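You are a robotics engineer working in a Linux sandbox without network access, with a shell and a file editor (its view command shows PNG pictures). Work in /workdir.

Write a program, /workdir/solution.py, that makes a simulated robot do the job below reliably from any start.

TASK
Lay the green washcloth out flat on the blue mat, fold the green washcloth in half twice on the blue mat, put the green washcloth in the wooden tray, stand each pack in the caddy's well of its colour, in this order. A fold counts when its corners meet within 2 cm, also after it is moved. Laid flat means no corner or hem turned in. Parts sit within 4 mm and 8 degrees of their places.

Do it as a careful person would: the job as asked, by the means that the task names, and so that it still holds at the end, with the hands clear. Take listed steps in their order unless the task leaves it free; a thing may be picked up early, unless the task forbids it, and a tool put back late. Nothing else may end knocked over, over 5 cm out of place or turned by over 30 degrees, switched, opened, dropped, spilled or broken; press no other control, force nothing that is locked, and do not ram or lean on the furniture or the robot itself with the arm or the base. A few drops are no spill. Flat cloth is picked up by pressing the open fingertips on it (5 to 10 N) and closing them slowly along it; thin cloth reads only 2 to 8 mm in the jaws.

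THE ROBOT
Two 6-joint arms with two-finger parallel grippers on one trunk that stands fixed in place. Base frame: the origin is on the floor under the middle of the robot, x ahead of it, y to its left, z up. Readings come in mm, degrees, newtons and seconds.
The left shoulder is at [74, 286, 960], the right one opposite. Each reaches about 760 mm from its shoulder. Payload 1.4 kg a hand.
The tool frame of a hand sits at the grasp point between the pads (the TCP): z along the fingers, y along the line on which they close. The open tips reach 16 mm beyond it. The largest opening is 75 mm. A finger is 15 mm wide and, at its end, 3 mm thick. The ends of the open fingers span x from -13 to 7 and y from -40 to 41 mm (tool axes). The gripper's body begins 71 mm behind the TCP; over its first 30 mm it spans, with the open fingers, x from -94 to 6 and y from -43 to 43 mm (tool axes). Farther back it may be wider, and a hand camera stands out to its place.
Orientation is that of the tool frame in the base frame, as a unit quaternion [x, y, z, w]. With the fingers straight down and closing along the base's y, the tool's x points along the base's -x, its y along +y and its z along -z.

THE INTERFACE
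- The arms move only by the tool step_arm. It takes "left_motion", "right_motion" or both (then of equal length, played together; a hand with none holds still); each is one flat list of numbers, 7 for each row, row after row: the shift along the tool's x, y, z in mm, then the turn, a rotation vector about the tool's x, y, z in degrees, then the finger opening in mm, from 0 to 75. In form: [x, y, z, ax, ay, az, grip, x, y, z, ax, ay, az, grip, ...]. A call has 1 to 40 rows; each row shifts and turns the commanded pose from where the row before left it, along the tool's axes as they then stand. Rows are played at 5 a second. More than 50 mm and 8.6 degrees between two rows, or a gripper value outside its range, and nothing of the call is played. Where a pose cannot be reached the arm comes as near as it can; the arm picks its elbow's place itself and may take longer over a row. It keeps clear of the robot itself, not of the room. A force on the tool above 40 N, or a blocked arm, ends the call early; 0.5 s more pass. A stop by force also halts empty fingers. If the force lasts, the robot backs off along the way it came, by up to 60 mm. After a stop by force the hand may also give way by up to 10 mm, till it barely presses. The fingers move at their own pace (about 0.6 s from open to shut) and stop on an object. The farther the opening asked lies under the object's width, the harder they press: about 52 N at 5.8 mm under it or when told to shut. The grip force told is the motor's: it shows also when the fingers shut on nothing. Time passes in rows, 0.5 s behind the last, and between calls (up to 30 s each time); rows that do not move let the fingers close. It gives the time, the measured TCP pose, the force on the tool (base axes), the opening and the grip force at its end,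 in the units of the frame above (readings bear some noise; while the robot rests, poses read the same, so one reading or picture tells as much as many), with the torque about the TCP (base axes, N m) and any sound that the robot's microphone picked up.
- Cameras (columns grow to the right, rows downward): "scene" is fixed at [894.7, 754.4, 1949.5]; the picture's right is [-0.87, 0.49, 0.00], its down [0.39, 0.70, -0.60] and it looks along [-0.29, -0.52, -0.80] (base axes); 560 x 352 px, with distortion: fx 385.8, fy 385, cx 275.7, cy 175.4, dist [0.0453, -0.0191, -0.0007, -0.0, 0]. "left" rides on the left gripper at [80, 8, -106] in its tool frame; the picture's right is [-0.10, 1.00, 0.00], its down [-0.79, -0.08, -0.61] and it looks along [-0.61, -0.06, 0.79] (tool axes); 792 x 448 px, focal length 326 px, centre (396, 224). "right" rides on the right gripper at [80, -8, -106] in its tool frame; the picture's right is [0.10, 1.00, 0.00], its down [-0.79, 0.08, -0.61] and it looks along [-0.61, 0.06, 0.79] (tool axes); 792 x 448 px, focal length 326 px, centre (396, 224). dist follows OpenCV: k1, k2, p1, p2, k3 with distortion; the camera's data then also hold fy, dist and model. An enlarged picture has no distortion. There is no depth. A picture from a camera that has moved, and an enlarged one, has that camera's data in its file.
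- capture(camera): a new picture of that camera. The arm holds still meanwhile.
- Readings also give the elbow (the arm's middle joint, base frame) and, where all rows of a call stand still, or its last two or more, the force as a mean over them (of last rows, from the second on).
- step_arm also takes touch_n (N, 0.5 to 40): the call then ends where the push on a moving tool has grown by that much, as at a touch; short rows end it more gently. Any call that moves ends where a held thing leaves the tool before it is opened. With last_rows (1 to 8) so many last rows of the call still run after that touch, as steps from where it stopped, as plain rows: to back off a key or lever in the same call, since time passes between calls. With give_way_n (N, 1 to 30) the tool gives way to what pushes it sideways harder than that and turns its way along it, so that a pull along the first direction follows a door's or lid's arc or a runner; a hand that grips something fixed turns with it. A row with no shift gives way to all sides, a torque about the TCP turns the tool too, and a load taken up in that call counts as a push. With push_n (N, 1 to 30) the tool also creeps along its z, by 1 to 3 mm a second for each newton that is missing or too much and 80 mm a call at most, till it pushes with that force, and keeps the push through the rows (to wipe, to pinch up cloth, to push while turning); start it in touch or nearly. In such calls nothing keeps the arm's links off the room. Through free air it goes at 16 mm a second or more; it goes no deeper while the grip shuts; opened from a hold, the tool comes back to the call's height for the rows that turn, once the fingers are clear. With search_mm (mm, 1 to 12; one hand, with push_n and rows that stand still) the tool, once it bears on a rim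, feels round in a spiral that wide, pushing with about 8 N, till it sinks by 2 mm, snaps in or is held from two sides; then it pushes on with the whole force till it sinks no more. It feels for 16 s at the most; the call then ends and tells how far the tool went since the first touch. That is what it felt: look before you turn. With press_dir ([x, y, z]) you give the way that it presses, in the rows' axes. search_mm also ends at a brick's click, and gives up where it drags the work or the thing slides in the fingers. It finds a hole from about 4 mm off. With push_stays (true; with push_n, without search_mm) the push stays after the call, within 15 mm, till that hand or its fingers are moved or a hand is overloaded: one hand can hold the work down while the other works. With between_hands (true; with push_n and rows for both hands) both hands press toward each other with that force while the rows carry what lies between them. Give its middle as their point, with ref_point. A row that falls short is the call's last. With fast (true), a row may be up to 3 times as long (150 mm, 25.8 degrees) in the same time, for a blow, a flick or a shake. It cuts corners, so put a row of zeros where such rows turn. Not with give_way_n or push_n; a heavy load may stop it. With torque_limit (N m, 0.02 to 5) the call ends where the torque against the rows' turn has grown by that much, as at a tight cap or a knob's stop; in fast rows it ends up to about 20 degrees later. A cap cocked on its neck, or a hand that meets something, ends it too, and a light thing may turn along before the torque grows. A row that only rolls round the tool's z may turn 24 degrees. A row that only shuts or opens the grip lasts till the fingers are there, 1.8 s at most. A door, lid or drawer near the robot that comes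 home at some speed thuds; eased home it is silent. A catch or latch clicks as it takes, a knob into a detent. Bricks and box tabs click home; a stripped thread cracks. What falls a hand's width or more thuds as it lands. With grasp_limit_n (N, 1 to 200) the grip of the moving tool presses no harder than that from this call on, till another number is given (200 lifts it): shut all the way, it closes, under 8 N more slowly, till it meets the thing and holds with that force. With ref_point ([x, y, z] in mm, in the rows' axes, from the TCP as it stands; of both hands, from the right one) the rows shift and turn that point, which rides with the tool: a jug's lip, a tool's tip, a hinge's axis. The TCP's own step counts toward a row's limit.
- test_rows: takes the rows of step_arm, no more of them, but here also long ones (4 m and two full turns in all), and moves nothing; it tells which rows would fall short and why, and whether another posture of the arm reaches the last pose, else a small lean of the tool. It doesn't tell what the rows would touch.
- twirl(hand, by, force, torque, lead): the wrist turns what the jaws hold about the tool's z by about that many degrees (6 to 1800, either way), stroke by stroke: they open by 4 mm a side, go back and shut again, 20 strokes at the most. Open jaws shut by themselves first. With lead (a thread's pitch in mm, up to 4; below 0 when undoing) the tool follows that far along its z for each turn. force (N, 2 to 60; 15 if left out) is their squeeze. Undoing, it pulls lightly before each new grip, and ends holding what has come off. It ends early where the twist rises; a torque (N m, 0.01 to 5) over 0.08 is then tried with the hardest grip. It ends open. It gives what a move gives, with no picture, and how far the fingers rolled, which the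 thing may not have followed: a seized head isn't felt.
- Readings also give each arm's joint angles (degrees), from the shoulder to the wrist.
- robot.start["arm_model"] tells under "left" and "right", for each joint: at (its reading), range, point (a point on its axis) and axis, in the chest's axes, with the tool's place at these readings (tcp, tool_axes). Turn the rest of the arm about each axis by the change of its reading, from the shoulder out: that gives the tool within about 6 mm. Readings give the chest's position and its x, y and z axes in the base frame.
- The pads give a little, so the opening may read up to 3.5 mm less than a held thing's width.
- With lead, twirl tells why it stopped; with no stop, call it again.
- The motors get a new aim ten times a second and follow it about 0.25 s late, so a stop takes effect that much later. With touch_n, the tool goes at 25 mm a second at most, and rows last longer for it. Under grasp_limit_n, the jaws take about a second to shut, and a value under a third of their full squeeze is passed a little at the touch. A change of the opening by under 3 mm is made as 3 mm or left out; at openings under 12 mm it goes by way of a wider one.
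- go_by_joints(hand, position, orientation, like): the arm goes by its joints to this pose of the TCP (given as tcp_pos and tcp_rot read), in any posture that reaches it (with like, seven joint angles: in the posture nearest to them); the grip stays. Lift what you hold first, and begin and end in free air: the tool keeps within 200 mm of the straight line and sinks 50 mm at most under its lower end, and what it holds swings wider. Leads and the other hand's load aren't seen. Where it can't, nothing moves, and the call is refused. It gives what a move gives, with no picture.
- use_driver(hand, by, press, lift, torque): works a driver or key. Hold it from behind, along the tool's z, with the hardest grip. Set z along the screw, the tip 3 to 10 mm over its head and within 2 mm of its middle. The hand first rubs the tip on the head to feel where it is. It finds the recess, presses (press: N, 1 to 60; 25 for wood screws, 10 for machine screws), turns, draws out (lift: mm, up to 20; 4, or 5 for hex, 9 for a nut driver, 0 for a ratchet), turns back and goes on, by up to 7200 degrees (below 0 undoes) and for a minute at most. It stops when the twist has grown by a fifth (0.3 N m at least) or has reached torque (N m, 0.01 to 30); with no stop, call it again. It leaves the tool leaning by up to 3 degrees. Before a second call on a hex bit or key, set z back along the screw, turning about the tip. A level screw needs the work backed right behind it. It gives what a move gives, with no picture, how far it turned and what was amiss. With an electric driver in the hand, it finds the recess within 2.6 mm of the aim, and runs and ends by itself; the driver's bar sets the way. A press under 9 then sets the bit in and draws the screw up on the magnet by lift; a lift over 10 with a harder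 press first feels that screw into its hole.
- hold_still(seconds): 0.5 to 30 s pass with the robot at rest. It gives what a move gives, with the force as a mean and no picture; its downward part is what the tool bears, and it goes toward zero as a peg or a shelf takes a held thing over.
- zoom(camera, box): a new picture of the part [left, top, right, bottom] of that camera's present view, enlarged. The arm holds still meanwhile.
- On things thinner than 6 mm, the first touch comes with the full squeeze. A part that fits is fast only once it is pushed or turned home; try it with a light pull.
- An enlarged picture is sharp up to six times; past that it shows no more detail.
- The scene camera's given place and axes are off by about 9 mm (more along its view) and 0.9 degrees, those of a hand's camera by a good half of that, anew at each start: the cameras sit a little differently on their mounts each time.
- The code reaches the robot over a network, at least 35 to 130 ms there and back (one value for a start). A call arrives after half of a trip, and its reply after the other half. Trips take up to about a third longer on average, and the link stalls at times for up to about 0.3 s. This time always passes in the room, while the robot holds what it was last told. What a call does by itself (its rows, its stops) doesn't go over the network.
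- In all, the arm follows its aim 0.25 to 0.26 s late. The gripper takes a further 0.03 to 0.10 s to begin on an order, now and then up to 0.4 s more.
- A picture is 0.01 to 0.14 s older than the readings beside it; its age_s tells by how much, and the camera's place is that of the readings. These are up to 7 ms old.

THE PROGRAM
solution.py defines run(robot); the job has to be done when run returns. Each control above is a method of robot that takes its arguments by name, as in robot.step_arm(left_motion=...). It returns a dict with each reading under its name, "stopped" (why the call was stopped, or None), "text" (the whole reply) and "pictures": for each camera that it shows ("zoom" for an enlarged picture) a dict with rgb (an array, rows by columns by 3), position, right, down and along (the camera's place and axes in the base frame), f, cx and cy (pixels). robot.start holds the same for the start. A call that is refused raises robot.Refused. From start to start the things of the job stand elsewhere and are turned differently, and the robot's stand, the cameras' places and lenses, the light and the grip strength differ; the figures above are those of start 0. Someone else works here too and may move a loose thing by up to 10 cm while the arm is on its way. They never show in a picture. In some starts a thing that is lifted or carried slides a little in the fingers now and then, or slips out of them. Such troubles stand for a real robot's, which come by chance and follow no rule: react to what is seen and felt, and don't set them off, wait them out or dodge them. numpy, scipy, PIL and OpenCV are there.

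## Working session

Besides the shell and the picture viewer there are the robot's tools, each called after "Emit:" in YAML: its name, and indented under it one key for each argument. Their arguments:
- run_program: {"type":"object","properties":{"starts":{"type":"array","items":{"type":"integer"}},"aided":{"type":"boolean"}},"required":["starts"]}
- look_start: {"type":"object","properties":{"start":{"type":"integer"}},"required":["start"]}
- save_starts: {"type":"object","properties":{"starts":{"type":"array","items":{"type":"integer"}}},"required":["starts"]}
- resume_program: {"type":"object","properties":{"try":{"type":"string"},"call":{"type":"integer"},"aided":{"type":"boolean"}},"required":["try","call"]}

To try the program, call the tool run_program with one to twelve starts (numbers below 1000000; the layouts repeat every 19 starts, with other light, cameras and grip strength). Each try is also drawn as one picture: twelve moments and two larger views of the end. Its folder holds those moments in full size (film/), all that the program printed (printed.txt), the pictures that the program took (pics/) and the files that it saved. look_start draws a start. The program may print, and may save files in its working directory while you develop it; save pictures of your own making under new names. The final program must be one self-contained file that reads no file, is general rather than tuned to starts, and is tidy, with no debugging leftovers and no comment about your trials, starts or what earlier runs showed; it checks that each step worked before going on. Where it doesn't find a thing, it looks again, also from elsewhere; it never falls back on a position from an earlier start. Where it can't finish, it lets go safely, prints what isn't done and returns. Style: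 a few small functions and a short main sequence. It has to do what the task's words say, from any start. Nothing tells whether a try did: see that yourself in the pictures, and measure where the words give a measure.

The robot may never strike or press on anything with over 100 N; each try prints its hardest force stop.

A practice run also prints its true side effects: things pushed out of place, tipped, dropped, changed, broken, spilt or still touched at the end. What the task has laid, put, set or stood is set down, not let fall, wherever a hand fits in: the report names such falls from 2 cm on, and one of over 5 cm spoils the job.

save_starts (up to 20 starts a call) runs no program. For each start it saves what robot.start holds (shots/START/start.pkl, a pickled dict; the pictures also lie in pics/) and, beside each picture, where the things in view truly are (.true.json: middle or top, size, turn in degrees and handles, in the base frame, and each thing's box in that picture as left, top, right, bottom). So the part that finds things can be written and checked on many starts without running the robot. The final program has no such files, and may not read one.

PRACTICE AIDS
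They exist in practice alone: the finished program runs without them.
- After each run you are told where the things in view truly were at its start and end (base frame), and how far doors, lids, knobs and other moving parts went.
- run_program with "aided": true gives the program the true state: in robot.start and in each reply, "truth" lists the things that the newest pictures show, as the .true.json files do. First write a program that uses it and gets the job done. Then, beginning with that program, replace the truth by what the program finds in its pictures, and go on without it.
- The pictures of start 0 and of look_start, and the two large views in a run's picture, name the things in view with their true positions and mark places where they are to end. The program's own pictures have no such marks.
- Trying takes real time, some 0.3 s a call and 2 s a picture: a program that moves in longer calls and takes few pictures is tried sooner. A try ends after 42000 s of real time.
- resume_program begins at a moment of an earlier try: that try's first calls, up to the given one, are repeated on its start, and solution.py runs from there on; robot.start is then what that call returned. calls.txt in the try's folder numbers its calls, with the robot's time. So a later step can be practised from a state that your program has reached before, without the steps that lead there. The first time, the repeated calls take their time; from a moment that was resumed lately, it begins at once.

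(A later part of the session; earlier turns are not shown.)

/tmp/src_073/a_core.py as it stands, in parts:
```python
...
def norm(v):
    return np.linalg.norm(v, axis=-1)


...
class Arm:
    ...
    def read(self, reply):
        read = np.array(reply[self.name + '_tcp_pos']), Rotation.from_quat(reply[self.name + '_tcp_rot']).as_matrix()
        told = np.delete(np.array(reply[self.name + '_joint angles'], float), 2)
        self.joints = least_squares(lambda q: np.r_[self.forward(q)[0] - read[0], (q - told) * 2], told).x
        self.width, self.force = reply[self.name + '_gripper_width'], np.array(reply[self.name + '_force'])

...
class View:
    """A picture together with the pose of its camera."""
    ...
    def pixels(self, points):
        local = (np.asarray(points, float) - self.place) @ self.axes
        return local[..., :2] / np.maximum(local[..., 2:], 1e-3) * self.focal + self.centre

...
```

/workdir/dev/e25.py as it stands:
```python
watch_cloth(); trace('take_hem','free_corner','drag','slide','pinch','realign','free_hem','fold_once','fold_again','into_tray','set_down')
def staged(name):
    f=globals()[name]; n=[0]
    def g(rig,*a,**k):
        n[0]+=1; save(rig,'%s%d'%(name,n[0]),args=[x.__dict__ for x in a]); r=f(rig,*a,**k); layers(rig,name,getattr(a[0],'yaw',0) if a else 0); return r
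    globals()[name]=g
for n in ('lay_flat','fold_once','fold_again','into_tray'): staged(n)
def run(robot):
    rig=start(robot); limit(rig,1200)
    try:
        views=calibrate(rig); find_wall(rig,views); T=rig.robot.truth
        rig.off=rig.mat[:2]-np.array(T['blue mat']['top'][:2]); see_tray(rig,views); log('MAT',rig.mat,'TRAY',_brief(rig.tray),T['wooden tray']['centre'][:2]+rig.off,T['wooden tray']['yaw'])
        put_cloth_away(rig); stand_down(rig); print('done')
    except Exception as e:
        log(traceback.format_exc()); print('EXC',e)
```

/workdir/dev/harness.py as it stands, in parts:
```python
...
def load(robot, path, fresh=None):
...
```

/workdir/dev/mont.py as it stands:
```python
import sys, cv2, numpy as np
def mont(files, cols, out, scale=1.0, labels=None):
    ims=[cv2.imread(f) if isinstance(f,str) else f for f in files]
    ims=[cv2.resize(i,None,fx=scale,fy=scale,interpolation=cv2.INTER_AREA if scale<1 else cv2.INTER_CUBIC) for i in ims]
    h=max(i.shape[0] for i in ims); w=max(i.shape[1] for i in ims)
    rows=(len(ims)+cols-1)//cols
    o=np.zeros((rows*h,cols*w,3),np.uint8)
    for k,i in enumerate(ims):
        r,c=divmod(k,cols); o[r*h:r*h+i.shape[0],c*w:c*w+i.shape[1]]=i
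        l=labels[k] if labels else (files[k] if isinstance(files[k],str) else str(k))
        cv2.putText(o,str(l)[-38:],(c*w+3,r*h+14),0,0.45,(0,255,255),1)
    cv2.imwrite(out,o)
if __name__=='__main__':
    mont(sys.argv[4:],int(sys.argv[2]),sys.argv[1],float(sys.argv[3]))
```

```bash
cd /workdir && cat src/e_clothsight.py dev/harness.py dev/e41.py dev/e40.py
```

```text
# ---------------------------------------------------------------- seeing the cloth and the tray

CLOTH, TRAY, TRAY_TOP, TRAY_FLOOR = 254.0, 205.0, TABLE + 40, TABLE + 5
ONE_LAYER, TWO_LAYERS, FOUR_LAYERS = (TABLE + 4,), (TABLE + 7,), (TABLE + 6, TABLE + 16)    # heights of the outline


def is_cloth(view):
    red, green, blue = cv2.split(cv2.GaussianBlur(view.rgb, (0, 0), 0.8).astype(float))
    return green - np.maximum(red, blue) > 0.15 * green + 2


def is_tray(view):
    red, _, blue = cv2.split(cv2.GaussianBlur(view.rgb, (0, 0), 1.0) + 1.0)
    warmth = np.log(red / blue)
    warmth -= np.median(np.r_[0, warmth[is_wood(view)]])
    return morph(morph((warmth > 0.21) & (warmth < 0.7) & view.coloured(26, 16, 20), cv2.MORPH_CLOSE, 5), cv2.MORPH_OPEN, 5)


class Shape:
    """An outline on the table, counter-clockwise, with the smallest rectangle round it."""

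    def __init__(self, outline, levels, unseen):
        self.levels, self.unseen = levels, unseen
        self.area = cv2.contourArea(outline.astype(np.float32), oriented=True)
        outline, self.area = outline[::1 if self.area > 0 else -1], abs(self.area)
        run = np.r_[0, np.cumsum(norm(np.diff(outline, axis=0)))]
        self.outline = np.array([np.interp(np.arange(0, run[-1], 2.0), run, part) for part in outline.T]).T
        centre, size, yaw = cv2.minAreaRect(self.outline.astype(np.float32))
        self.centre, self.yaw = np.array(centre), wrap(yaw, 90)
        self.size = np.array(size if abs(wrap(yaw, 180)) < 45 else size[::-1])
        self.box = rectangle(self.centre, self.size, self.yaw)      # near right, far right, far left, near left

    def angles(self, reach):
        """The inner angle at each point, between the chords to the points so many mm before and after it."""
        before, after = (np.roll(self.outline, k * reach // 2, 0) - self.outline for k in (1, -1))
        return (heading(before.T) - heading(after.T)) % 360

    def corners(self):
        """The outline's corners in their order, as (index, the way inward, how unlike a cloth's own corner it is)."""
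        fine, wide = self.angles(10), self.angles(28)
        both, found = fine + wide, []
        for k in np.nonzero((both == minimum_filter1d(both, 21, mode='wrap')) & (wide < 132))[0]:
            flanks = self.outline[[k - 17, (k + 17) % len(both)]] - self.outline[k]
            found.append((k, unit(unit(flanks).sum(0)), max(0, fine[k] - 100) + abs(wide[k] - 85)))
        return found

    def tip(self, outward):
        return self.outline[(self.outline @ toward(outward)).argmax()]

    def squared(self, outward):
        """The corner of the box round that part of the outline which lies farthest in a heading from the shape's own."""
        axes, signs = turn('z', self.yaw)[:2, :2], np.sign(toward(outward))
        part = self.outline[norm(self.outline - self.tip(self.yaw + outward)) < 40]
        return axes @ (signs * (part @ axes * signs).max(0))

    def tips(self):
        """The outline's points that lie farthest toward the box's corners."""
        return np.array([self.tip(self.yaw + angle) for angle in (-135, -45, 45, 135)])

    def fills(self, low, high, slack):
        """Whether it is a rectangle with sides in these ranges, whose corners lack no more than the slack."""
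        lacking = max(norm(self.outline - corner).min() for corner in self.box)
        return bool(np.all((self.size > low) & (self.size < high)) and lacking < slack and not len(self.unseen))


def shapes(rig, views, is_thing, levels):
    """The things of one colour to the left of the packs, the largest first; each part is taken from the best picture."""
    step, layers = 2.0, []
    grids = np.array([level_grid(rig.mat[:2] - [330, 200], rig.mat[:2] + [420, 660], step, z) for z in levels])
    for view in views:
        thing = is_thing(view)
        shown = seen_on(view, ~hidden_by_hand(view, 18) | thing & ~hidden_by_hand(view, 0), grids).all(0)
        layers.append((shown, shown * sample(thing, view.pixels(grids)).min(0)))
    known, cover = np.zeros(grids.shape[1:3], bool), np.zeros(grids.shape[1:3])
    for shown, thing in sorted(layers, key=lambda layer: -layer[1].sum()):
        known, cover = known | shown, np.where(known, cover, thing)
    cover, found = cv2.GaussianBlur(cover, (0, 0), 0.6), []
    for cells in outlines(cover > 0.5, 4000 / step ** 2):
        cut = sample(morph(~known, cv2.MORPH_DILATE, 5), cells) > 0.5
        outline = grids[0, 0, 0, :2] + step * sharpen_outline(cells, cover, 2.0)[0][:, ::-1]
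        found.append(Shape(outline, levels, outline[cut & (cut.sum() > 3)]))
    return found


def best_view(rig, arm, points):
    """The pose from which a camera sees most of the points past shut or open fingers, from as steeply as may be."""
    view, opened = (blank_view(arm, parked(arm), width) for width in (0, 75))
    free, (place, axes) = ~hidden_by_hand(view, 18) | ~hidden_by_hand(opened, 18), arm.camera_mount(arm.errors)
    middle, options = (points.min(0) + points.max(0)) / 2, []
    for off, tilt, ahead, aside in itertools.product(range(-90, 91, 30), range(-30, 41, 10), (22, 28, 34), (-18, 0, 18)):
        R = facing(arm.bearing(middle) + off, tilt)
        ray, view.axes = R @ turn('y', -ahead) @ turn('x', aside)[:, 2], R @ axes
        for height in (280, 320, 360, 400, 440) if ray[2] < -0.5 else ():
            view.place = middle + ray * height / ray[2]
            pixels = view.pixels(points)
            columns, rows = pixels[view.inside(pixels, 6)].astype(int).T
            cost = np.degrees(np.arccos(-ray[2])) + 0.02 * height + 0.04 * abs(off) + 0.1 * abs(aside)
            options.append((cost - 160 * free[rows, columns].sum() / len(points), (view.place - R @ place, R)))
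    for _, pose in sorted(options, key=lambda option: option[0]):
        if pose[0][0] > 225 and arm.side * pose[0][1] > -90 and arm.reaches(pose, 5) and clearance(pose, 75, []) > 40:
            return pose
    raise GiveUp('a part of the table cannot be looked at')


def side_view(rig, arm, point, azimuth, rise, blocks):
    """The handiest pose from which a camera sees a point from a heading and so many degrees above it; None if there is none."""
    view = blank_view(arm, parked(arm))
    free, (place, axes), options = ~hidden_by_hand(view, 45), arm.camera_mount(arm.errors), []
    for distance, off, tilt in itertools.product(range(160, 401, 40), range(-105, 106, 15), range(0, 57, 8)):
        view.place = point + distance * at(toward(azimuth) * toward(rise)[0], toward(rise)[1])
        R = facing(arm.bearing(view.place) + off, tilt)
        view.axes = R @ axes
        pixel = view.pixels(point)
        if view.inside(pixel, 50) and free[int(pixel[1]), int(pixel[0])]:
            options.append((distance + abs(off) / 2 + tilt / 2, (view.place - R @ place, R)))
    for _, pose in sorted(options, key=lambda option: option[0]):
        if (pose[0] + pose[1] @ TIP)[2] > TABLE + 45 and arm.reaches(pose, 5) and clearance(pose, 0, blocks) > 20:
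            return pose
    return None


def ring(centre, radius, z):
    return np.array([at(centre + radius * toward(angle), z) for angle in range(0, 360, 10)])


def see(rig, find, places, radius):
    """Look at places in turn until find gives a shape, and then from as many sides as it takes to see all of it."""
    arm, views, places = rig.left, [], list(places)
    wanted = ring(places.pop(0), radius, TABLE)
    for _ in range(len(places) + 4):
        arm.grip = 0.0
        rig.swing({arm: best_view(rig, arm, wanted), rig.right: parked(rig.right)})
        for width in (0, 75):
            if width:
                rig.set_grip([arm], width, rows=4)
            views.append(rig.look(arm))
            shape = find(views)
            if shape is not None and not len(shape.unseen):
                return shape
        if shape is not None:
            wanted = np.concatenate([ring(point, 45, TABLE)[::6] for point in shape.unseen[::1 + len(shape.unseen) // 12]]
                                    + [ring(shape.centre, shape.size.mean() / 2, TABLE)])
        elif places:
            wanted = ring(places.pop(0), radius, TABLE)
    return shape


def table_places(rig):
    return [rig.mat[:2] + offset for offset in ([0, 0], [-60, 340], [200, 300], [80, 520])]


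def see_cloth(rig, levels=ONE_LAYER):
    def find(views):
        return next(iter(shapes(rig, views, is_cloth, levels)), None)

    rough = find([View(rig.robot.capture(camera='scene')['pictures']['scene'])])
    places = table_places(rig) if rough is None else [rough.centre] + table_places(rig)
    cloth = see(rig, find, places, 190 if rough is None else min(190, norm(rough.size) / 2 + 20))
    if cloth is None:
        raise GiveUp('the washcloth was not found')
    return cloth


def fit_tray(shape):
    """How much of the tray's square an outline follows at best, and that square."""
    def score(fits):
        out = np.array([np.abs((shape.outline - fit[:2]) @ turn('z', fit[2])[:2, :2]).max(1) for fit in fits]) - TRAY / 2
        return np.sum(1 / (1 + (out / 5) ** 2), 1) / (2 * TRAY)

    fit, share = max((climb(score, [*shape.centre, shape.yaw + off], [12, 12, 4], 5) for off in (-20, 0, 20)),
                     key=lambda fit: fit[1])
    return share, Shape(rectangle(fit[:2], (TRAY, TRAY), fit[2])[[0, 1, 2, 3, 0]], shape.levels, shape.unseen[:0])


def tray_in(rig, views):
    """The tray's square, or else a brown shape that is not all seen and may be a part of it."""
    found = [shape for shape in shapes(rig, views, is_tray, (TABLE + 3, TRAY_TOP - 2)) if shape.size.max() < 1.7 * TRAY]
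    share, square = max(map(fit_tray, found), key=lambda fit: fit[0], default=(0, None))
    return square if share > 0.66 else next((shape for shape in found if len(shape.unseen)), None)


def see_tray(rig, views=()):
    rough = tray_in(rig, views) or rig.tray
    places = ([rough.centre] if rough else []) + table_places(rig)[::-1]
    tray = see(rig, lambda views: tray_in(rig, views), places, 165)
    if tray is None or len(tray.unseen):
        raise GiveUp('the wooden tray was not found')
    rig.tray = tray


def cloth_edges(view, z):
    """Where a picture's green edges lie if they are at the height z, and which of its pixels are free of the hand."""
    free = ~hidden_by_hand(view, 12)
    edges = np.concatenate([np.zeros((0, 2))] + outlines(is_cloth(view), 300))
    return view.on_level(edges[view.inside(edges, 2) & (sample(free, edges) > 0.5)], z)[:, :2], free


def free_corner(view, outward, near, radius):
    """The tip of the square corner that sticks out farthest in a heading, near a point; None if there is none."""
    edges, _ = cloth_edges(view, ONE_LAYER[0])
    edges = edges[norm(edges - near[:2]) < radius]
    if len(edges) < 50:
        return None
    tip = edges[(edges @ toward(outward)).argmax()]
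    flanks = edges[np.abs(norm(edges - tip) - 15) < 3] - tip
    sides = wrap(heading(flanks.T) - outward + 180)
    if not (sides > 0).any() or not (sides < 0).any() or not 72 < sides.max() - sides.min() < 108:
        return None
    return tip


def realign(cloth, view, point, radius, guess=np.zeros(3)):
    """How the outline near a point must shift and turn to lie on the edges that a picture shows; None if it won't."""
    edges, free = cloth_edges(view, cloth.levels[0])
    near = cloth.outline[norm(cloth.outline - point) < radius]
    near = near[seen_on(view, free, np.c_[near, np.full(len(near), cloth.levels[0])])] - point
    if len(edges) < 20 or len(near) < 12:
        return None
    tree = cKDTree(edges)

    def score(fits):
        moved = np.array([near @ turn('z', fit[2])[:2, :2].T + fit[:2] for fit in fits])
        gaps = tree.query(point + moved, distance_upper_bound=40)[0]
        return np.mean(1 / (1 + (gaps / 3) ** 2), 1) - norm((fits - guess) * [0.002, 0.002, 0.004])

    fit, agreement = climb(score, guess, [7, 7, 2], 6)
    return fit if agreement > 0.42 else None


# ---------------------------------------------------------------- dev harness
import pickle, time, traceback
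np.set_printoptions(suppress=True, linewidth=220, precision=1)
_LOG = open('log.txt', 'w')
def log(*a):
    print(*a, file=_LOG, flush=True)
class Spy:
    def __init__(s, robot, n=0):
        s.r, s.n, s.start, s.Refused, s.truth, s.t0, s.clock, s.pics = robot, n, robot.start, robot.Refused, {}, time.time(), 0, []
        s.note(robot.start)
    def note(s, rep):
        for t in rep.get('truth') or []: s.truth[t['name']] = t
        s.clock = rep.get('clock', s.clock)
    def __getattr__(s, name):
        f = getattr(s.r, name)
        def g(**k):
            s.n += 1; t = time.time(); rep = f(**k); s.note(rep)
            o = {a: b for a, b in k.items() if 'motion' not in a}
            hs = [a[:-7] for a in k if 'motion' in a]
            extra = [l for l in rep['text'].split('\n') if not l.startswith(('left_', 'right_', 'chest', 'clock', 'left joints allow', 'right joints allow', 'taken')) and 'times; it has' not in l]
            log(f'  #{s.n} t={s.clock} rt={time.time()-t:.1f} {name}', len(k[hs[0]+'_motion'])//7 if hs else '', o or '',
                *([f"{h[0]}:{rep[h+'_tcp_pos']} F{rep[h+'_force']} w{rep[h+'_gripper_width']}" for h in hs] if name == 'step_arm' else []), *extra)
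            return rep
        return g
def _plain(o):
    return {k: v.__dict__ if isinstance(v, (Block, Shape)) else v for k, v in o.__dict__.items() if k not in ('robot', 'left', 'right', 'arms', 'reply', 'play', 'look')}
def save(rig, tag, **more):
    pickle.dump(dict(rig=_plain(rig), arms=[a.__dict__ for a in rig.arms], n=rig.robot.n, truth=rig.robot.truth, more=more), open(f'ck_{tag}.pkl', 'wb'))
    log('CHECKPOINT', tag, rig.robot.n)
def load(robot, path, fresh=None):
    d = pickle.load(open(path, 'rb')); rig = Rig.__new__(Rig); rig.__dict__.update(d['rig'])
    rig.robot = Spy(robot, d['n']); rig.robot.truth = d['truth']
    rig.left, rig.right = rig.arms = Arm('left'), Arm('right')
    for a, s in zip(rig.arms, d['arms']): a.__dict__.update(s); a.errors = np.r_[a.errors, 0, 0][:17]; a.lag, a.droop = JOINT_LAG, np.zeros(6); a.lens = getattr(a, 'lens', None) or dict(f=326, cx=396, cy=224)
    if getattr(rig, 'wall', None) is None: rig.wall = Block([0, rig.mat[1] - 1540], 3000, (4000, 2000))
    elif isinstance(rig.wall, dict): w = rig.wall; rig.wall = Block([0, 0], 0); rig.wall.__dict__.update(w)
    if isinstance(getattr(rig, 'tray', None), dict): w = rig.tray; rig.tray = Shape.__new__(Shape); rig.tray.__dict__.update(w)
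    if fresh:
        rig.robot.n = fresh
        for a in rig.arms: a.read(robot.start); a.forget_command(); a.stopped = True; a.grip = 0.0 if a.width < 15 else min(75.0, a.width)
    return rig, d['more']
def dump_view(v):
    return dict(rgb=v.rgb, focal=v.focal, centre=v.centre, place=v.place, axes=v.axes, arm=getattr(getattr(v, 'arm', None), 'name', None),
                joints=getattr(v, 'joints', None), way=getattr(v, 'way', None), width=getattr(v, 'width', None))
def scene_zoom(rig, point, radius, name=None):
    s = pickle.load(open(rig.start_file, 'rb'))['pictures']['scene'] if hasattr(rig, 'start_file') else rig.scene
    v = View(s); c = v.pixels(np.array(point, float)); r = radius * s['f'] / norm(np.array(point) - v.place)
    box = [int(max(0, c[0]-1.6*r)), int(max(0, c[1]-r)), int(min(560, c[0]+1.6*r)), int(min(352, c[1]+r))]
    p = rig.robot.zoom(camera='scene', box=box)['pictures']['zoom']
    if name: cv2.imwrite(f'z_{name}.png', p['rgb'][..., ::-1])
    return p
def start(robot):
    rig = Rig(Spy(robot)); rig.scene = robot.start['pictures']['scene']
    return rig
def tilt_for(a, p, zs, yaw, least=0):
    for t in range(least, 90, 2):
        if all(a.reaches(tip_pose(p, z, facing(yaw, t))) for z in zs): return facing(yaw, t)
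def cloth_truth(rig, tag=''):
    rig.robot.capture(camera='scene'); t = rig.robot.truth['green washcloth']
    log('CLOTH', tag, t['own_corners'], t['lies_open'], t['top_z']); return np.array(t['own_corners'])
def _brief(x):
    if isinstance(x, (Arm, Pack)): return x.name
    if isinstance(x, Shape): return 'S(%s %s yaw %.1f a %.2f u %d)' % (_brief(x.centre), _brief(x.size), x.yaw, x.area / CLOTH ** 2, len(x.unseen))
    if isinstance(x, np.ndarray): return str(x.round(2 if x.size and np.abs(x).max() <= 1.5 else 1).tolist()) if x.size <= 8 else ('R(%.0f,%.0f)' % (yaw_of(x), tilt_of(x)) if x.shape == (3, 3) else f'<{x.shape}>')
    if isinstance(x, (tuple, list)): return '(' + ' '.join(map(_brief, x[:8])) + ')'
    if isinstance(x, dict): return '{' + ' '.join(_brief(k) + ':' + _brief(v) for k, v in x.items()) + '}'
    if isinstance(x, (float, np.floating)): return '%.2f' % x
    return str(x) if isinstance(x, (int, str, bool, np.bool_, np.integer, type(None))) else '.'
def trace(*names):
    def wrapped(name, f):
        def g(*a, **k):
            r = f(*a, **k); log(name, _brief([x for x in a if _brief(x).strip('(). ')]), '->', _brief(r)); return r
        return g
    for name in names: globals()[name] = wrapped(name, globals()[name])
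def top_view(view, shape, centre=None, half=200, marks=(), scale=1.0, z=744):
    c = shape.centre if centre is None else centre
    g = level_grid(c - half, c + half, 1 / scale, z)[::-1, ::-1]; px = view.pixels(g).astype(np.float32)
    im = cv2.remap(view.rgb[..., ::-1].copy(), px[..., 0], px[..., 1], cv2.INTER_LINEAR)
    P = lambda p: tuple(int(round(v)) for v in ((c + half - p[:2]) * scale)[::-1])
    if shape is not None:
        for p in shape.outline[::2]: cv2.circle(im, P(p), 0, (0, 0, 255), -1)
        for k, inw, b in shape.corners():
            p = shape.outline[k]; cv2.line(im, P(p), P(p + 22 * inw), (255, 255, 255), 1); cv2.putText(im, '%d' % b, P(p - 12 * inw), 0, .45, (0, 255, 255), 1)
    for m in marks: cv2.circle(im, P(np.array(m)), 3, (255, 0, 255), 1)
    return im

def gaps(rig, tag):
    """true corners, near to far"""
    if not rig.robot.truth: return
    rig.robot.capture(camera='scene'); t = rig.robot.truth['green washcloth']; C = np.array(t['own_corners'], float); C[:, :2] += rig.off
    log('TRUE', tag, C.round().astype(int).tolist(), 'mid', np.round(np.array(t['centre']) + at(rig.off, 0)), 'open', t['lies_open'], 'top', t['top_z'], 'spread %.0f' % max(norm(a[:2] - b[:2]) for a in C for b in C)); return C
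def watch_cloth():
    """draw each outline that see_cloth gives"""
    global see_cloth
    inner, count = see_cloth, [0]
    def seen(rig, *a, **k):
        views, lk = [], rig.look
        def look(*b): views.append(lk(*b)); return views[-1]
        rig.look = look
        try: sh = inner(rig, *a, **k)
        finally: del rig.look
        t = rig.robot.truth.get('green washcloth'); C = np.array(t['own_corners'])[:, :2] + rig.off if t else ()
        pickle.dump((sh.__dict__, C), open('sh_%02d.pkl' % (count[0] + 1), 'wb'))
        count[0] += 1; cv2.imwrite('t_%02d.png' % count[0], top_view(views[0], sh, marks=C, z=sh.levels[-1], half=190 if sh.size.max() > 170 else 95, scale=1 if sh.size.max() > 170 else 2))
        log('SEE', count[0], _brief(sh), 'views', len(views), 'lack %.1f fill %.3f' % (max(norm(sh.outline - c).min() for c in sh.box), sh.area / sh.size.prod()), *([np.round(C).astype(int).tolist(), [c[2] for c in t['own_corners']], t['lies_open'], 'spread %.0f' % max(norm(a - b) for a in C for b in C)] if t else []))
        return sh
    see_cloth = seen
def layers(rig, tag, yaw=None):
    """true corners from the bottom up, about their middle, in the axes of yaw"""
    C = gaps(rig, tag)
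    if C is None: return
    P = (C[:, :2] - C[:, :2].mean(0)) @ turn('z', yaw or 0)[:2, :2]
    log('   ', tag, ' '.join('%s(%.0f,%.0f|%d)' % (n, *p, z) for n, p, z in zip('DCBA', P, C[:, 2]))); return C
def job():
    import json, fcntl
    with open('/workdir/dev/queue.json', 'r+') as f:
        fcntl.flock(f, fcntl.LOCK_EX); q = json.load(f); f.seek(0); f.truncate(); json.dump(q[1:], f)
    log('JOB', q[0]); return q[0]
def limit(rig, seconds):
    inner, t0 = rig.play, time.time()
    def play(*a, **k):
        if time.time() - t0 > seconds: raise RuntimeError('time limit')
        return inner(*a, **k)
    rig.play = play
def resume(robot, *paths):
    """the checkpoint whose joints match the start"""
    import glob, re
    def miss(path):
        d = pickle.load(open(path, 'rb'))
        return sum(norm(a['joints'] - np.delete(np.array(robot.start[a['name'] + '_joint angles'], float), 2)) for a in d['arms'])
    path = min((f for p in paths for f in glob.glob('/workdir/runs/' + p)), key=miss); log('RESUME', path, miss(path))
    rig, more = load(robot, path)
    rig.scene = pickle.load(open('/workdir/shots/%s/start.pkl' % re.search(r'start(\d+)', path)[1], 'rb'))['pictures']['scene']
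    return rig, more
# cloth only, snapshots in fold 2 and at each stage of the tray step; JOB = {'exec': ...}
exec(open('/workdir/dev/e40.py').read())
_into=into_tray
def into_tray(rig,pad):
    arm=rig.left; mv,sg,order,state=rig.move,rig.set_grip,[],[0]
    def snap(tag):
        rig.robot.capture(camera='scene'); C=np.array(rig.robot.truth['green washcloth']['own_corners'],float); C[:,:2]+=rig.off
        if not order: order.extend(np.argsort(C[:,2]))
        P=(C[order]-arm.tip)@turn('z',yaw_of(arm.pose[1])); log('ST',tag,'w%.1f F%.1f'%(arm.width,arm.force[2]),P.round().astype(int).tolist())
    global work_jaws
    wj=work_jaws
    def work_jaws(rig,arms,width,rows,still=None):
        if width==0: snap('pressed')
        r=wj(rig,arms,width,rows,still)
        if width==0: snap('shut'); state[0]=1
        return r
    def move(routes,*a,**k):
        r=mv(routes,*a,**k)
        if state[0]:
            state[0]+=1
            if state[0] in (3,4,5): snap({3:'lifted',4:'laid',5:'away'}[state[0]])
        return r
    def set_grip(arms,width,*a,**k):
        r=sg(arms,width,*a,**k)
        if state[0]==4: snap('open')
        return r
    rig.move,rig.set_grip=move,set_grip
    _save=globals()['save']
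    def save_(r,*a,**k):
        del rig.move,rig.set_grip; _save(r,*a,**k); rig.move,rig.set_grip=move,set_grip
    globals()['save']=save_
    try: return _into(rig,pad)
    finally: del rig.move,rig.set_grip; work_jaws=wj; globals()['save']=_save
_lay=lay_flat; LAYS=[0]
def lay_flat(rig):
    LAYS[0]+=1
    if LAYS[0]>J.get('lays',2): raise RuntimeError('enough lays')
    return _lay(rig)
# cycles: lay, fold, fold, tray, again; side views for a data set
exec(open('/workdir/dev/e36.py').read().split('_slip=')[0]); _slip=slip_out
def slip_out(rig,arm,width):
    C=gaps(rig,'before release'); log('TIP',arm.name,arm.tip.round(1),'yaw %.1f'%yaw_of(arm.aim[1]),'tilt %.0f'%np.degrees(np.arcsin(abs(arm.aim[1][2,0])))); _slip(rig,arm,width)
SETS=[0]
def dataset(rig,cloth,kind,angles):
    arm=rig.left; k=norm(cloth.tips()-arm.base[:2]).argmin(); corner=cloth.tips()[k]; out=cloth.yaw+(-135,-45,45,135)[k]
    p=at(corner-8*toward(out),TABLE+14); views=[]; arm.grip=0.0
    for az,rise in angles:
        pose=side_view(rig,arm,p,out+az,rise,cloth_blocks(rig))
        if pose is None: log('NOVIEW',kind,az); continue
        if arm.tip[2]<HOVER: rig.move({arm:[lifted(arm,arm.aim,arm.aim[0][2]+HOVER-arm.tip[2])]})
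        rig.swing({arm:pose}); v=close_look(rig,arm,box_points((-40,40),(-40,40),(-14,22),200)+p); views.append(dict(dump_view(v),az=az,rise=rise))
        views[-1]['rgb']=cv2.imencode('.png',v.rgb)[1]
    rig.move({arm:[lifted(arm,arm.aim,arm.aim[0][2]+40)]})
    rig.robot.capture(camera='scene'); C=np.array(rig.robot.truth['green washcloth']['own_corners'],float); C[:,:2]+=rig.off
    SETS[0]+=1; pickle.dump(dict(kind=kind,views=views,C=C,shape=cloth.__dict__,corner=corner,out=out,errors=arm.errors),open('set_%02d.pkl'%SETS[0],'wb'))
_pad,_tray=is_pad,is_in_tray
def is_pad(rig,c):
    r=_pad(rig,c)
    if r and J.get('mat'): dataset(rig,c,'mat',J['mat'])
    return r
def is_in_tray(rig,c):
    r=_tray(rig,c)
    if r and J.get('tray'): dataset(rig,c,'tray',J['tray'])
    return r
J={}
def run(robot):
    rig=start(robot); J.update(job()); limit(rig,J['limit']+500); t0=time.time(); exec(J.get('exec',''),globals())
    try:
        views=calibrate(rig); find_wall(rig,views); T=rig.robot.truth
        rig.off=rig.mat[:2]-np.array(T['blue mat']['top'][:2]); see_tray(rig,views); log('MAT',rig.mat,'TRAY',_brief(rig.tray),T['wooden tray']['centre'][:2]+rig.off,T['wooden tray']['yaw'])
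        for cycle in range(J['cycles']):
            if time.time()-t0>J['limit']: break
            log('CYCLE',cycle); put_cloth_away(rig)
        stand_down(rig); print('done')
    except Exception as e:
        log(traceback.format_exc()); print('EXC',e)
```

```bash
cd /workdir && python3 dev/endstat.py '076*' ; python3 dev/endstat.py '075*' | tail -20; cat dev/endstat.py; ls runs/075*/set_* | head -20
```

```text
076_start12 pad 2-1,3-4,flap ( -5, -1) ( -0, 13) (  4,  7) sp 15 | tray (  5, 92) ( 10, 16) (-17, 47) sp 101
076_start14 pad 2-1,3-4,flap ( -1,  6) ( -4,  2) ( -4,  1) sp  8 | tray (  4,  9) (  1,  2) (  5, 11) sp 18
076_start16 pad 2-1,3-4,flap (  6,  9) ( -3, -0) (  1, 11) sp 17 | tray ( -6, -4) ( -1, -3) ( -8, 12) sp 16
076_start18 pad 2-1,3-4,flap (  6,  7) (  1, 10) ( -0, -1) sp 10 | tray ( -3,  5) (  1,  7) (-11, -1) sp 13
076_start3  pad 2-1,3-4,flap ( -0,  1) ( -6,  4) (  6,  3) sp  9 | tray (  4,  5) ( -3,  1) (  5,  4) sp 11
076_start4  pad 2-1,3-4,flap (-53,  0) (  9, 26) (-23,-19) sp 63 | tray (-25, 49) ( 14, 26) (-16,  3) sp 55
076_start7  pad 2-1,3-4,flap (  8, 10) ( -5, -2) ( -3,  3) sp 13 | tray (  4,  7) ( -1, -2) ( -9,  3) sp 12
076_start9  pad 2-1,3-4,flap ( -1,  2) ( -8, 17) ( 15, -3) sp 23 | tray (  3,  3) ( -4, 14) ( 16,  5) sp 20
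pad    mean [-5.1  4.2 -2.   8.8 -0.7  0.2] sd [18.7  4.   4.8  9.  10.3  8.4]
tray   mean [-1.7 20.8  2.   7.5 -4.5 10.5] sd [ 9.5 30.9  6.   9.4 10.9 14.3]
change mean [ 3.4 16.6  4.1 -1.3 -3.8 10.3] sd [11.8 33.7  3.   1.9  9.1 13.2]
slope [ 0.4 -5.1  1.1  1.   0.7  0.7] r [ 0.8 -0.7  0.9  1.   0.6  0.4]
tray spreads [ 11  12  13  16  18  20  55 101] ok 0.62
flap nulled  [ 8 14 14 14 18 26 55 92]
all nulled   [15 19 19 21 26 31 36 76]
075_start0  pad 2-1,3-4,flap (  6,  1) ( -3,  3) (  0,  2) sp  6 | tray ( 12, 16) (  2,  6) (  1,  5) sp 20
075_start12 pad 2-1,3-4,flap (  9, 11) (  0, 10) (  2,-22) sp 33 | tray ( -4, -3) (  8,  3) ( -9,-26) sp 33
075_start4  pad 2-1,3-4,flap ( -4,  0) (  7, 17) ( -0, -6) sp 19 | tray ( -3,  4) (  6, 16) (-10, -9) sp 22
075_start7  pad 2-1,3-4,flap (  5, 10) (  0, 13) ( -4, -9) sp 21 | tray ( 14, 23) ( -0,  6) (  3,  7) sp 27
pad    mean [ 4.   5.7  1.2 10.9 -0.5 -8.7] sd [4.8 4.8 3.9 5.4 2.1 8.5]
tray   mean [ 4.7 10.2  3.7  7.6 -4.  -5.8] sd [ 8.  10.3  3.   4.8  6.  13.4]
change mean [ 0.7  4.5  2.5 -3.2 -3.4  3. ] sd [ 8.3 11.7  3.7  4.5  7.5  8. ]
slope [ 0.4 -0.2  0.3  0.6 -1.8  1.3] r [ 0.2 -0.1  0.4  0.6 -0.6  0.8]
tray spreads [20 22 27 33] ok 0.00
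flap nulled  [16 25 26 31]
all nulled   [15 18 24 31]
# pad and tray corner offsets in the pad's own axes (x away from the open edge, y toward the ends), layers L1..L4
exec(open('/workdir/dev/lib.py').read())
import re
T=lambda l:np.array(eval(re.search(r'\[\[.*?\]\]',l)[0]),float); mid=lambda l:np.array(re.search(r'mid \[(.*?)\]',l)[1].split(),float)
sp=lambda P:max(norm(x-y) for x in P for y in P); f=lambda v:'(%3.0f,%3.0f)'%tuple(v); rows=[]; quiet='-q' in sys.argv
def own(C,m): return (C[:,:2]-C[:,:2].mean(0))@turn('z',heading(m[:2]-C[:,:2].mean(0))+45)[:2,:2]
def three(P): return np.r_[P[1]-P[0],P[2]-P[3],(P[2]+P[3]-P[0]-P[1])/2]
for run in sorted(r for p in sys.argv[1:] for r in glob.glob('runs/'+p)):
  L=open(run+'/log.txt').read().split('\n')
  for k in [i for i,l in enumerate(L) if l.startswith('into_tray') and 'True' in l]:
    j=max(i for i in range(k) if L[i].startswith('CHECKPOINT into_tray'))
    lb=[l for l in L[:j] if l.startswith('TRUE')][-1]; le=[l for l in L[k:] if l.startswith('TRUE')][0]; B,E=T(lb),T(le); o=np.argsort(B[:,2]); b,e=own(B[o],mid(lb)),own(E[o],mid(le))
    rows.append((b,e))
    if not quiet: print(run[5:].ljust(11),'pad 2-1,3-4,flap',*map(f,three(b).reshape(3,2)),'sp %2.0f'%sp(b),'| tray',*map(f,three(e).reshape(3,2)),'sp %2.0f'%sp(e))
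B,E=(np.array([three(r[i]) for r in rows]) for i in (0,1))
for n,X in (('pad',B),('tray',E),('change',E-B)): print(n.ljust(6),'mean',X.mean(0).round(1),'sd',X.std(0).round(1))
print('slope',np.round([np.polyfit(B[:,i],E[:,i],1)[0] for i in range(6)],2),'r',np.round([np.corrcoef(B[:,i],E[:,i])[0,1] for i in range(6)],2))
P=np.array([r[1] for r in rows]); s=np.array([sp(p) for p in P]); print('tray spreads',np.sort(s).round().astype(int),'ok %.2f'%np.mean(s<=20))
Q=P.copy(); Q[:,2:]-=E.mean(0)[4:]; print('flap nulled ',np.sort([sp(p) for p in Q]).round().astype(int))
print('all nulled  ',np.sort([sp(p) for p in P-P.mean(0)]).round().astype(int))
runs/075_start0/set_01.pkl
runs/075_start0/set_02.pkl
runs/075_start12/set_01.pkl
runs/075_start4/set_01.pkl
runs/075_start4/set_02.pkl
runs/075_start7/set_01.pkl
runs/075_start7/set_02.pkl
```

```bash
cd /workdir && cat dev/lib.py | head -40; cat > dev/setview.py <<'E'
exec(open('/workdir/dev/lib.py').read())
ims=[]
for f in sorted(p for g in sys.argv[2:] for p in glob.glob(g)):
    d=pickle.load(open(f,'rb'))
    for v in d['views']:
        rgb=cv2.imdecode(v['rgb'],1); V=View.__new__(View); V.__dict__.update(v); V.rgb=rgb
        C=d['C'][np.argsort(d['C'][:,2])]; px=V.pixels(C); c=px.mean(0); im=rgb[...,::-1].copy()
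        for k,p in enumerate(px): cv2.circle(im,tuple(p.round().astype(int)),2,[(0,0,255),(0,255,255),(255,0,255),(255,255,255)][k],-1)
        s=V.focal[0]/norm(V.place-C.mean(0))*50; M=cv2.getAffineTransform(np.float32([c-[s,s*.7],c+[s,-s*.7],c+[-s,s*.7]]),np.float32([[0,0],[400,0],[0,280]]))
        im=cv2.warpAffine(im,M,(400,280)); cv2.putText(im,'%s %s az%d r%d'%(f.split('/')[1][4:],d['kind'],v['az'],v['rise']),(3,14),0,.45,(255,255,255),1); ims.append(im)
while len(ims)%4: ims.append(np.zeros_like(ims[0]))
cv2.imwrite(sys.argv[1],np.vstack([np.hstack(ims[k:k+4]) for k in range(0,len(ims),4)]))
E
python3 dev/setview.py /tmp/a.png 'runs/075_start0/set_*' 'runs/075_start7/set_*'
```

```text
import json,glob,pickle,os,sys
exec(''.join(open(f).read() for f in sorted(glob.glob('/workdir/src/[a-y]_*.py'))))
sys.path.insert(0,'/workdir/dev')
from mont import mont
np.set_printoptions(suppress=True,linewidth=220,precision=1)
def pic(path):
    d=json.load(open(path[:-4]+'.json')); d['rgb']=cv2.imread(path)[...,::-1].copy(); return d
def undump(d,arms=None):
    v=View(dict(rgb=d['rgb'],f=d['focal'][0],cx=d['centre'][0]+.5,cy=d['centre'][1]+.5),(d['place'],d['axes']))
    v.joints,v.way,v.width=d['joints'],d['way'],d['width']; v.arm=arms[d['arm']] if arms else Arm(d['arm'] or 'left'); return v
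def arms_of(ck):
    d=pickle.load(open(ck,'rb')); A={}
    for s in d['arms']: a=Arm(s['name']); a.errors=np.r_[s['errors'],0,0][:17]; a.lens=s.get('lens'); A[a.name]=a
    return A,d
def run_view(path,arm,width=0):
    """a View with the calibrated pose, from a picture saved by a run"""
    d=pic(path); v=View(d); R=v.axes@arm.mount[1].T; U,_,W=np.linalg.svd(R); R=U@W
    q=arm.inverse((v.place-R@arm.mount[0],R)); v.place,v.axes=arm.camera_pose(arm.true_pose(q,0,arm.errors)); v.arm,v.joints,v.way,v.width=arm,q,np.zeros(6),width
    return v
exec(open('/workdir/dev/draw.py').read())

def rig_of(run):
    A,d=arms_of(sorted(glob.glob(run+'/ck_lay_flat1.pkl'))[0]); rig=Rig.__new__(Rig); rig.__dict__.update(d['rig']); rig.left,rig.right=rig.arms=A['left'],A['right']
    t=rig.tray; rig.tray=Shape.__new__(Shape); rig.tray.__dict__.update(t); w=rig.wall; rig.wall=Block([0,0],0); rig.wall.__dict__.update(w); return rig

def pic_of(run):
    calls=[int(l.split()[0][1:]) for l in open(run+'/log.txt') if l.startswith('  #') and (' capture ' in l or ' zoom ' in l)]
    return dict(zip(calls,sorted(f for f in glob.glob(run+'/pics/*.png') if not f.split('/')[-1].startswith('000'))))
def shape_of(run,n):
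    d,C=pickle.load(open(run+'/sh_%02d.pkl'%n,'rb')); s=Shape.__new__(Shape); s.__dict__.update(d); return s,C
def rect(v,c,half=110,step=0.7,z=747):
    g=level_grid(c-half,c+half,step,z)[::-1,::-1]; px=v.pixels(g).astype(np.float32)
    return cv2.remap(v.rgb[...,::-1].copy(),px[...,0],px[...,1],cv2.INTER_LINEAR),lambda p:tuple(int(round(x)) for x in ((c+half-p[:2])/step)[::-1])
def realigns(run):
    """each realign call of a run: stage, shape, true corners, view, point, fit"""
    import re
    rig=rig_of(run); P=pic_of(run); n=call=w=0; stage=''
    for l in open(run+'/log.txt'):
        if l.startswith('SEE'): n=int(l.split()[1])
        if l.startswith('CHECKPOINT'): stage=l.split()[1]; k=0
```

View /tmp/a.png

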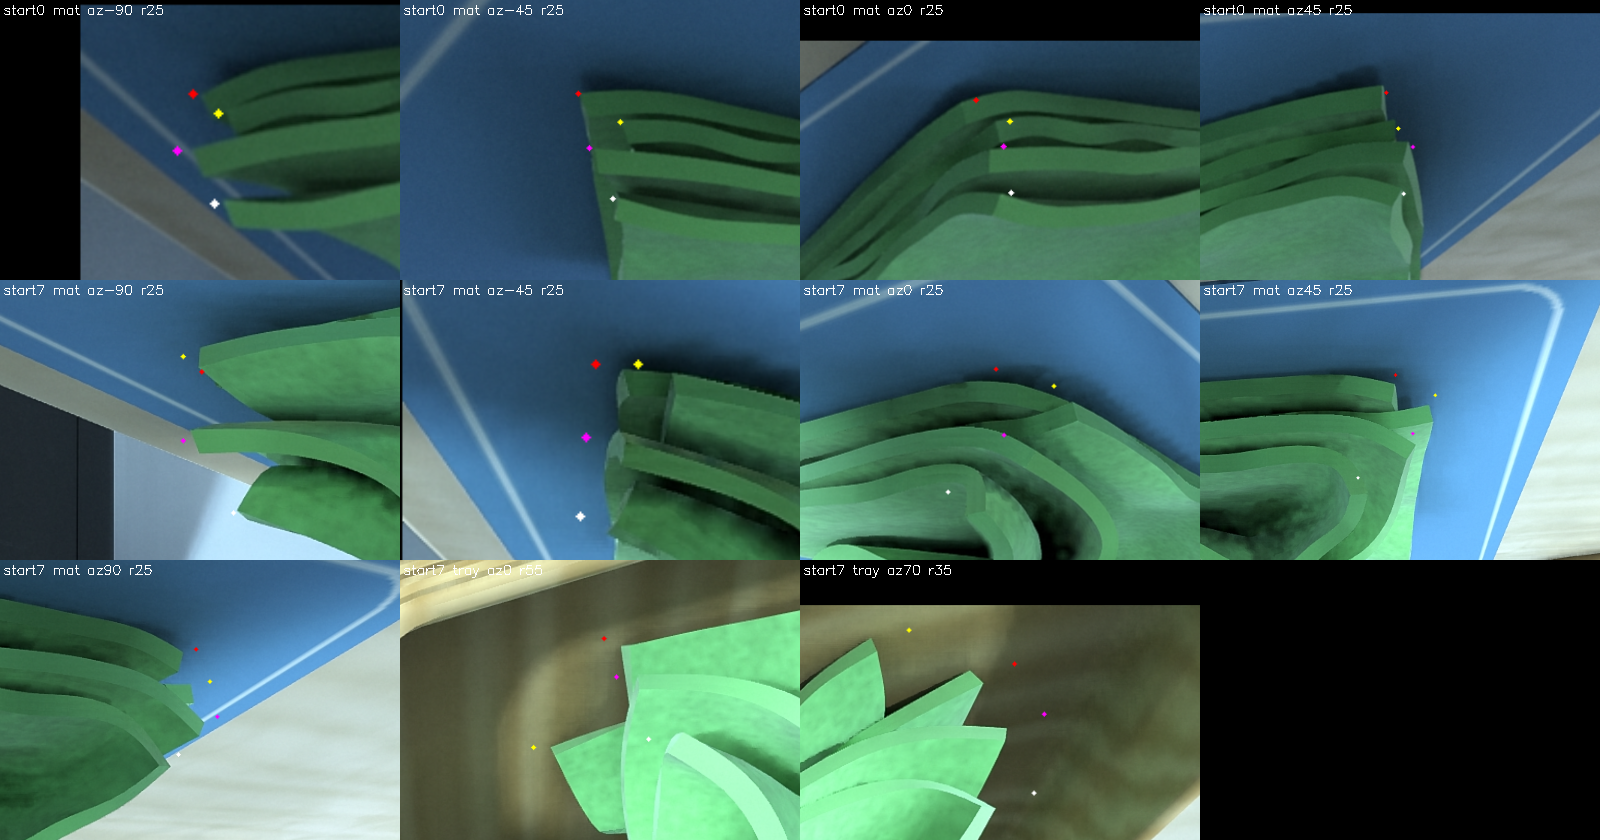

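```bash
cd /workdir && cat dev/e36.py; for s in 9 14 16; do grep -E 'CHECKPOINT|^MAT' runs/076_start$s/log.txt | tr '\n' ';'; echo; grep '^SEE' runs/076_start$s/log.txt | tail -1; grep '^  #' runs/076_start$s/log.txt | tail -14 | cut -c1-110; done
```

```text
# cloth only, with snapshots in fold 2
exec(open('/workdir/dev/e25.py').read())
_slip=slip_out
def slip_out(rig,arm,width):
    C=gaps(rig,'before release'); log('TIP',arm.name,arm.tip.round(1),'yaw %.1f'%yaw_of(arm.aim[1]),'tilt %.0f'%np.degrees(np.arcsin(abs(arm.aim[1][2,0])))); _slip(rig,arm,width)
MAT [ 568.7 -146.5    0.4] TRAY S([739.7, 181.7] [205.0, 205.0] yaw -22.7 a 0.65 u 0) [745.7 180.5] -114.0;CHECKPOINT lay_flat1 31;CHECKPOINT fold_once1 76;CHECKPOINT fold_again1 101;CHECKPOINT fold_again2 114;CHECKPOINT into_tray1 140;
SEE 7 S([754.9, 178.1] [143.3, 151.6] yaw -27.4 a 0.29 u 0) views 2 lack 24.7 fill 0.874 [[659, 149], [660, 145], [670, 161], [656, 165]] [763.0, 749.0, 775.0, 766.0] 0.27 spread 20
  #161 t=298.8 rt=0.6 capture  {'camera': 'scene'}
  #162 t=301.3 rt=4.1 step_arm 9  l:[673.3, 146.3, 871.9] F[4.3, -1.3, 0.0] w43.9
  #163 t=301.3 rt=0.5 capture  {'camera': 'scene'}
  #164 t=305.3 rt=8.2 step_arm 17  l:[690.1, 154.5, 842.4] F[4.3, -0.7, -1.2] w0.0
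  #165 t=305.3 rt=0.5 capture  {'camera': 'scene'}
  #166 t=305.3 rt=0.4 capture  {'camera': 'scene'}
  #167 t=308.1 rt=1.6 step_arm 9  l:[564.7, 181.2, 958.0] F[-1.8, 0.4, -0.8] w0.0 r:[304.6, -382.6, 1000.8] F[
  #168 t=308.1 rt=0.5 capture  {'camera': 'left'}
  #169 t=310.6 rt=1.4 step_arm 5  l:[564.6, 180.9, 957.5] F[-1.1, -0.2, -0.9] w74.9
  #170 t=310.6 rt=0.5 capture  {'camera': 'left'}
  #171 t=311.6 rt=0.7 step_arm 1  l:[562.9, 181.9, 957.1] F[-0.6, -0.1, -1.2] w74.9
  #172 t=314.8 rt=1.9 step_arm 13  l:[316.2, 383.5, 1004.7] F[-0.1, 1.1, 0.7] w74.9
  #173 t=315.6 rt=0.5 step_arm 1  r:[304.5, -383.0, 1001.1] F[0.7, -0.9, 0.4] w36.0
  #174 t=316.8 rt=0.7 step_arm 3  r:[304.5, -383.3, 1001.0] F[-0.9, -0.1, -0.9] w36.0
MAT [523.1   3.8   0.3] TRAY S([731.0, 342.5] [205.0, 205.0] yaw 0.6 a 0.65 u 0) [730.1 339.8] -90.0;CHECKPOINT lay_flat1 35;CHECKPOINT fold_once1 86;CHECKPOINT fold_once2 121;CHECKPOINT fold_once3 156;CHECKPOINT fold_again1 185;CHECKPOINT into_tray1 216;
SEE 8 S([734.4, 348.7] [145.5, 135.8] yaw -4.1 a 0.27 u 0) views 2 lack 18.7 fill 0.871 [[666, 288], [675, 283], [661, 291], [659, 292]] [753.0, 748.0, 770.0, 759.0] 0.24 spread 18
  #234 t=434.3 rt=0.8 capture  {'camera': 'scene'}
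  #235 t=436.9 rt=4.2 step_arm 9  l:[678.0, 275.3, 884.2] F[0.3, -0.4, -0.1] w43.5
  #236 t=436.9 rt=0.5 capture  {'camera': 'scene'}
  #237 t=441.6 rt=5.3 step_arm 19  l:[687.7, 293.1, 845.3] F[2.3, -0.6, -0.3] w0.0
  #238 t=441.6 rt=0.5 capture  {'camera': 'scene'}
  #239 t=441.6 rt=0.4 capture  {'camera': 'scene'}
  #240 t=445.2 rt=2.1 step_arm 12  l:[563.9, 322.9, 945.1] F[0.1, -1.0, -0.7] w0.0 r:[296.7, -380.4, 998.8] F[
  #241 t=445.2 rt=0.5 capture  {'camera': 'left'}
  #242 t=447.3 rt=1.1 step_arm 5  l:[565.7, 322.8, 948.9] F[-0.9, 0.2, -0.8] w74.9
  #243 t=447.3 rt=0.5 capture  {'camera': 'left'}
  #244 t=448.5 rt=0.6 step_arm 1  l:[565.6, 322.8, 949.3] F[1.2, 0.7, 0.8] w74.9
  #245 t=451.1 rt=1.5 step_arm 10  l:[304.2, 381.1, 1001.1] F[0.3, -0.4, -0.2] w74.9
  #246 t=452.0 rt=0.5 step_arm 1  r:[295.9, -380.1, 998.0] F[0.8, 0.0, 0.5] w40.3
  #247 t=453.3 rt=0.7 step_arm 3  r:[296.0, -380.2, 998.0] F[-0.9, 0.5, -1.0] w40.3
MAT [469.5   2.    0. ] TRAY S([642.8, 339.6] [205.0, 205.0] yaw -1.1 a 0.65 u 0) [647.5 337. ] -91.0;CHECKPOINT lay_flat1 35;CHECKPOINT fold_once1 84;CHECKPOINT fold_again1 116;CHECKPOINT into_tray1 142;
SEE 6 S([641.9, 343.3] [130.2, 142.7] yaw -7.5 a 0.26 u 0) views 2 lack 13.8 fill 0.915 [[586, 285], [582, 291], [570, 281], [573, 280]] [753.0, 748.0, 761.0, 755.0] 0.25 spread 16
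  #162 t=295.6 rt=0.8 capture  {'camera': 'scene'}
  #163 t=298.1 rt=5.9 step_arm 9  l:[592.7, 273.9, 868.0] F[0.6, 0.1, 0.6] w43.9
  #164 t=298.1 rt=0.5 capture  {'camera': 'scene'}
  #165 t=302.2 rt=5.8 step_arm 17  l:[605.2, 287.3, 844.9] F[-0.5, 0.0, -1.5] w0.0
  #166 t=302.2 rt=0.5 capture  {'camera': 'scene'}
  #167 t=302.2 rt=0.4 capture  {'camera': 'scene'}
  #168 t=305.5 rt=1.8 step_arm 11  l:[539.4, 331.0, 945.6] F[1.0, -0.3, -0.3] w0.0 r:[307.2, -383.6, 1004.1] F
  #169 t=305.5 rt=0.5 capture  {'camera': 'left'}
  #170 t=307.5 rt=1.1 step_arm 5  l:[538.0, 331.2, 942.1] F[0.5, -0.2, 0.8] w75.1
  #171 t=307.5 rt=0.5 capture  {'camera': 'left'}
  #172 t=308.5 rt=0.6 step_arm 1  l:[538.5, 332.0, 947.3] F[-1.4, -0.6, -1.5] w75.1
  #173 t=311.1 rt=1.6 step_arm 10  l:[311.0, 376.5, 1004.1] F[-0.6, -0.1, -1.7] w75.1
  #174 t=311.9 rt=0.4 step_arm 1  r:[307.0, -383.8, 1003.9] F[-0.4, 0.8, 0.6] w39.8
  #175 t=313.1 rt=0.7 step_arm 3  r:[308.0, -383.6, 1003.9] F[0.1, -0.2, -0.6] w39.8
```

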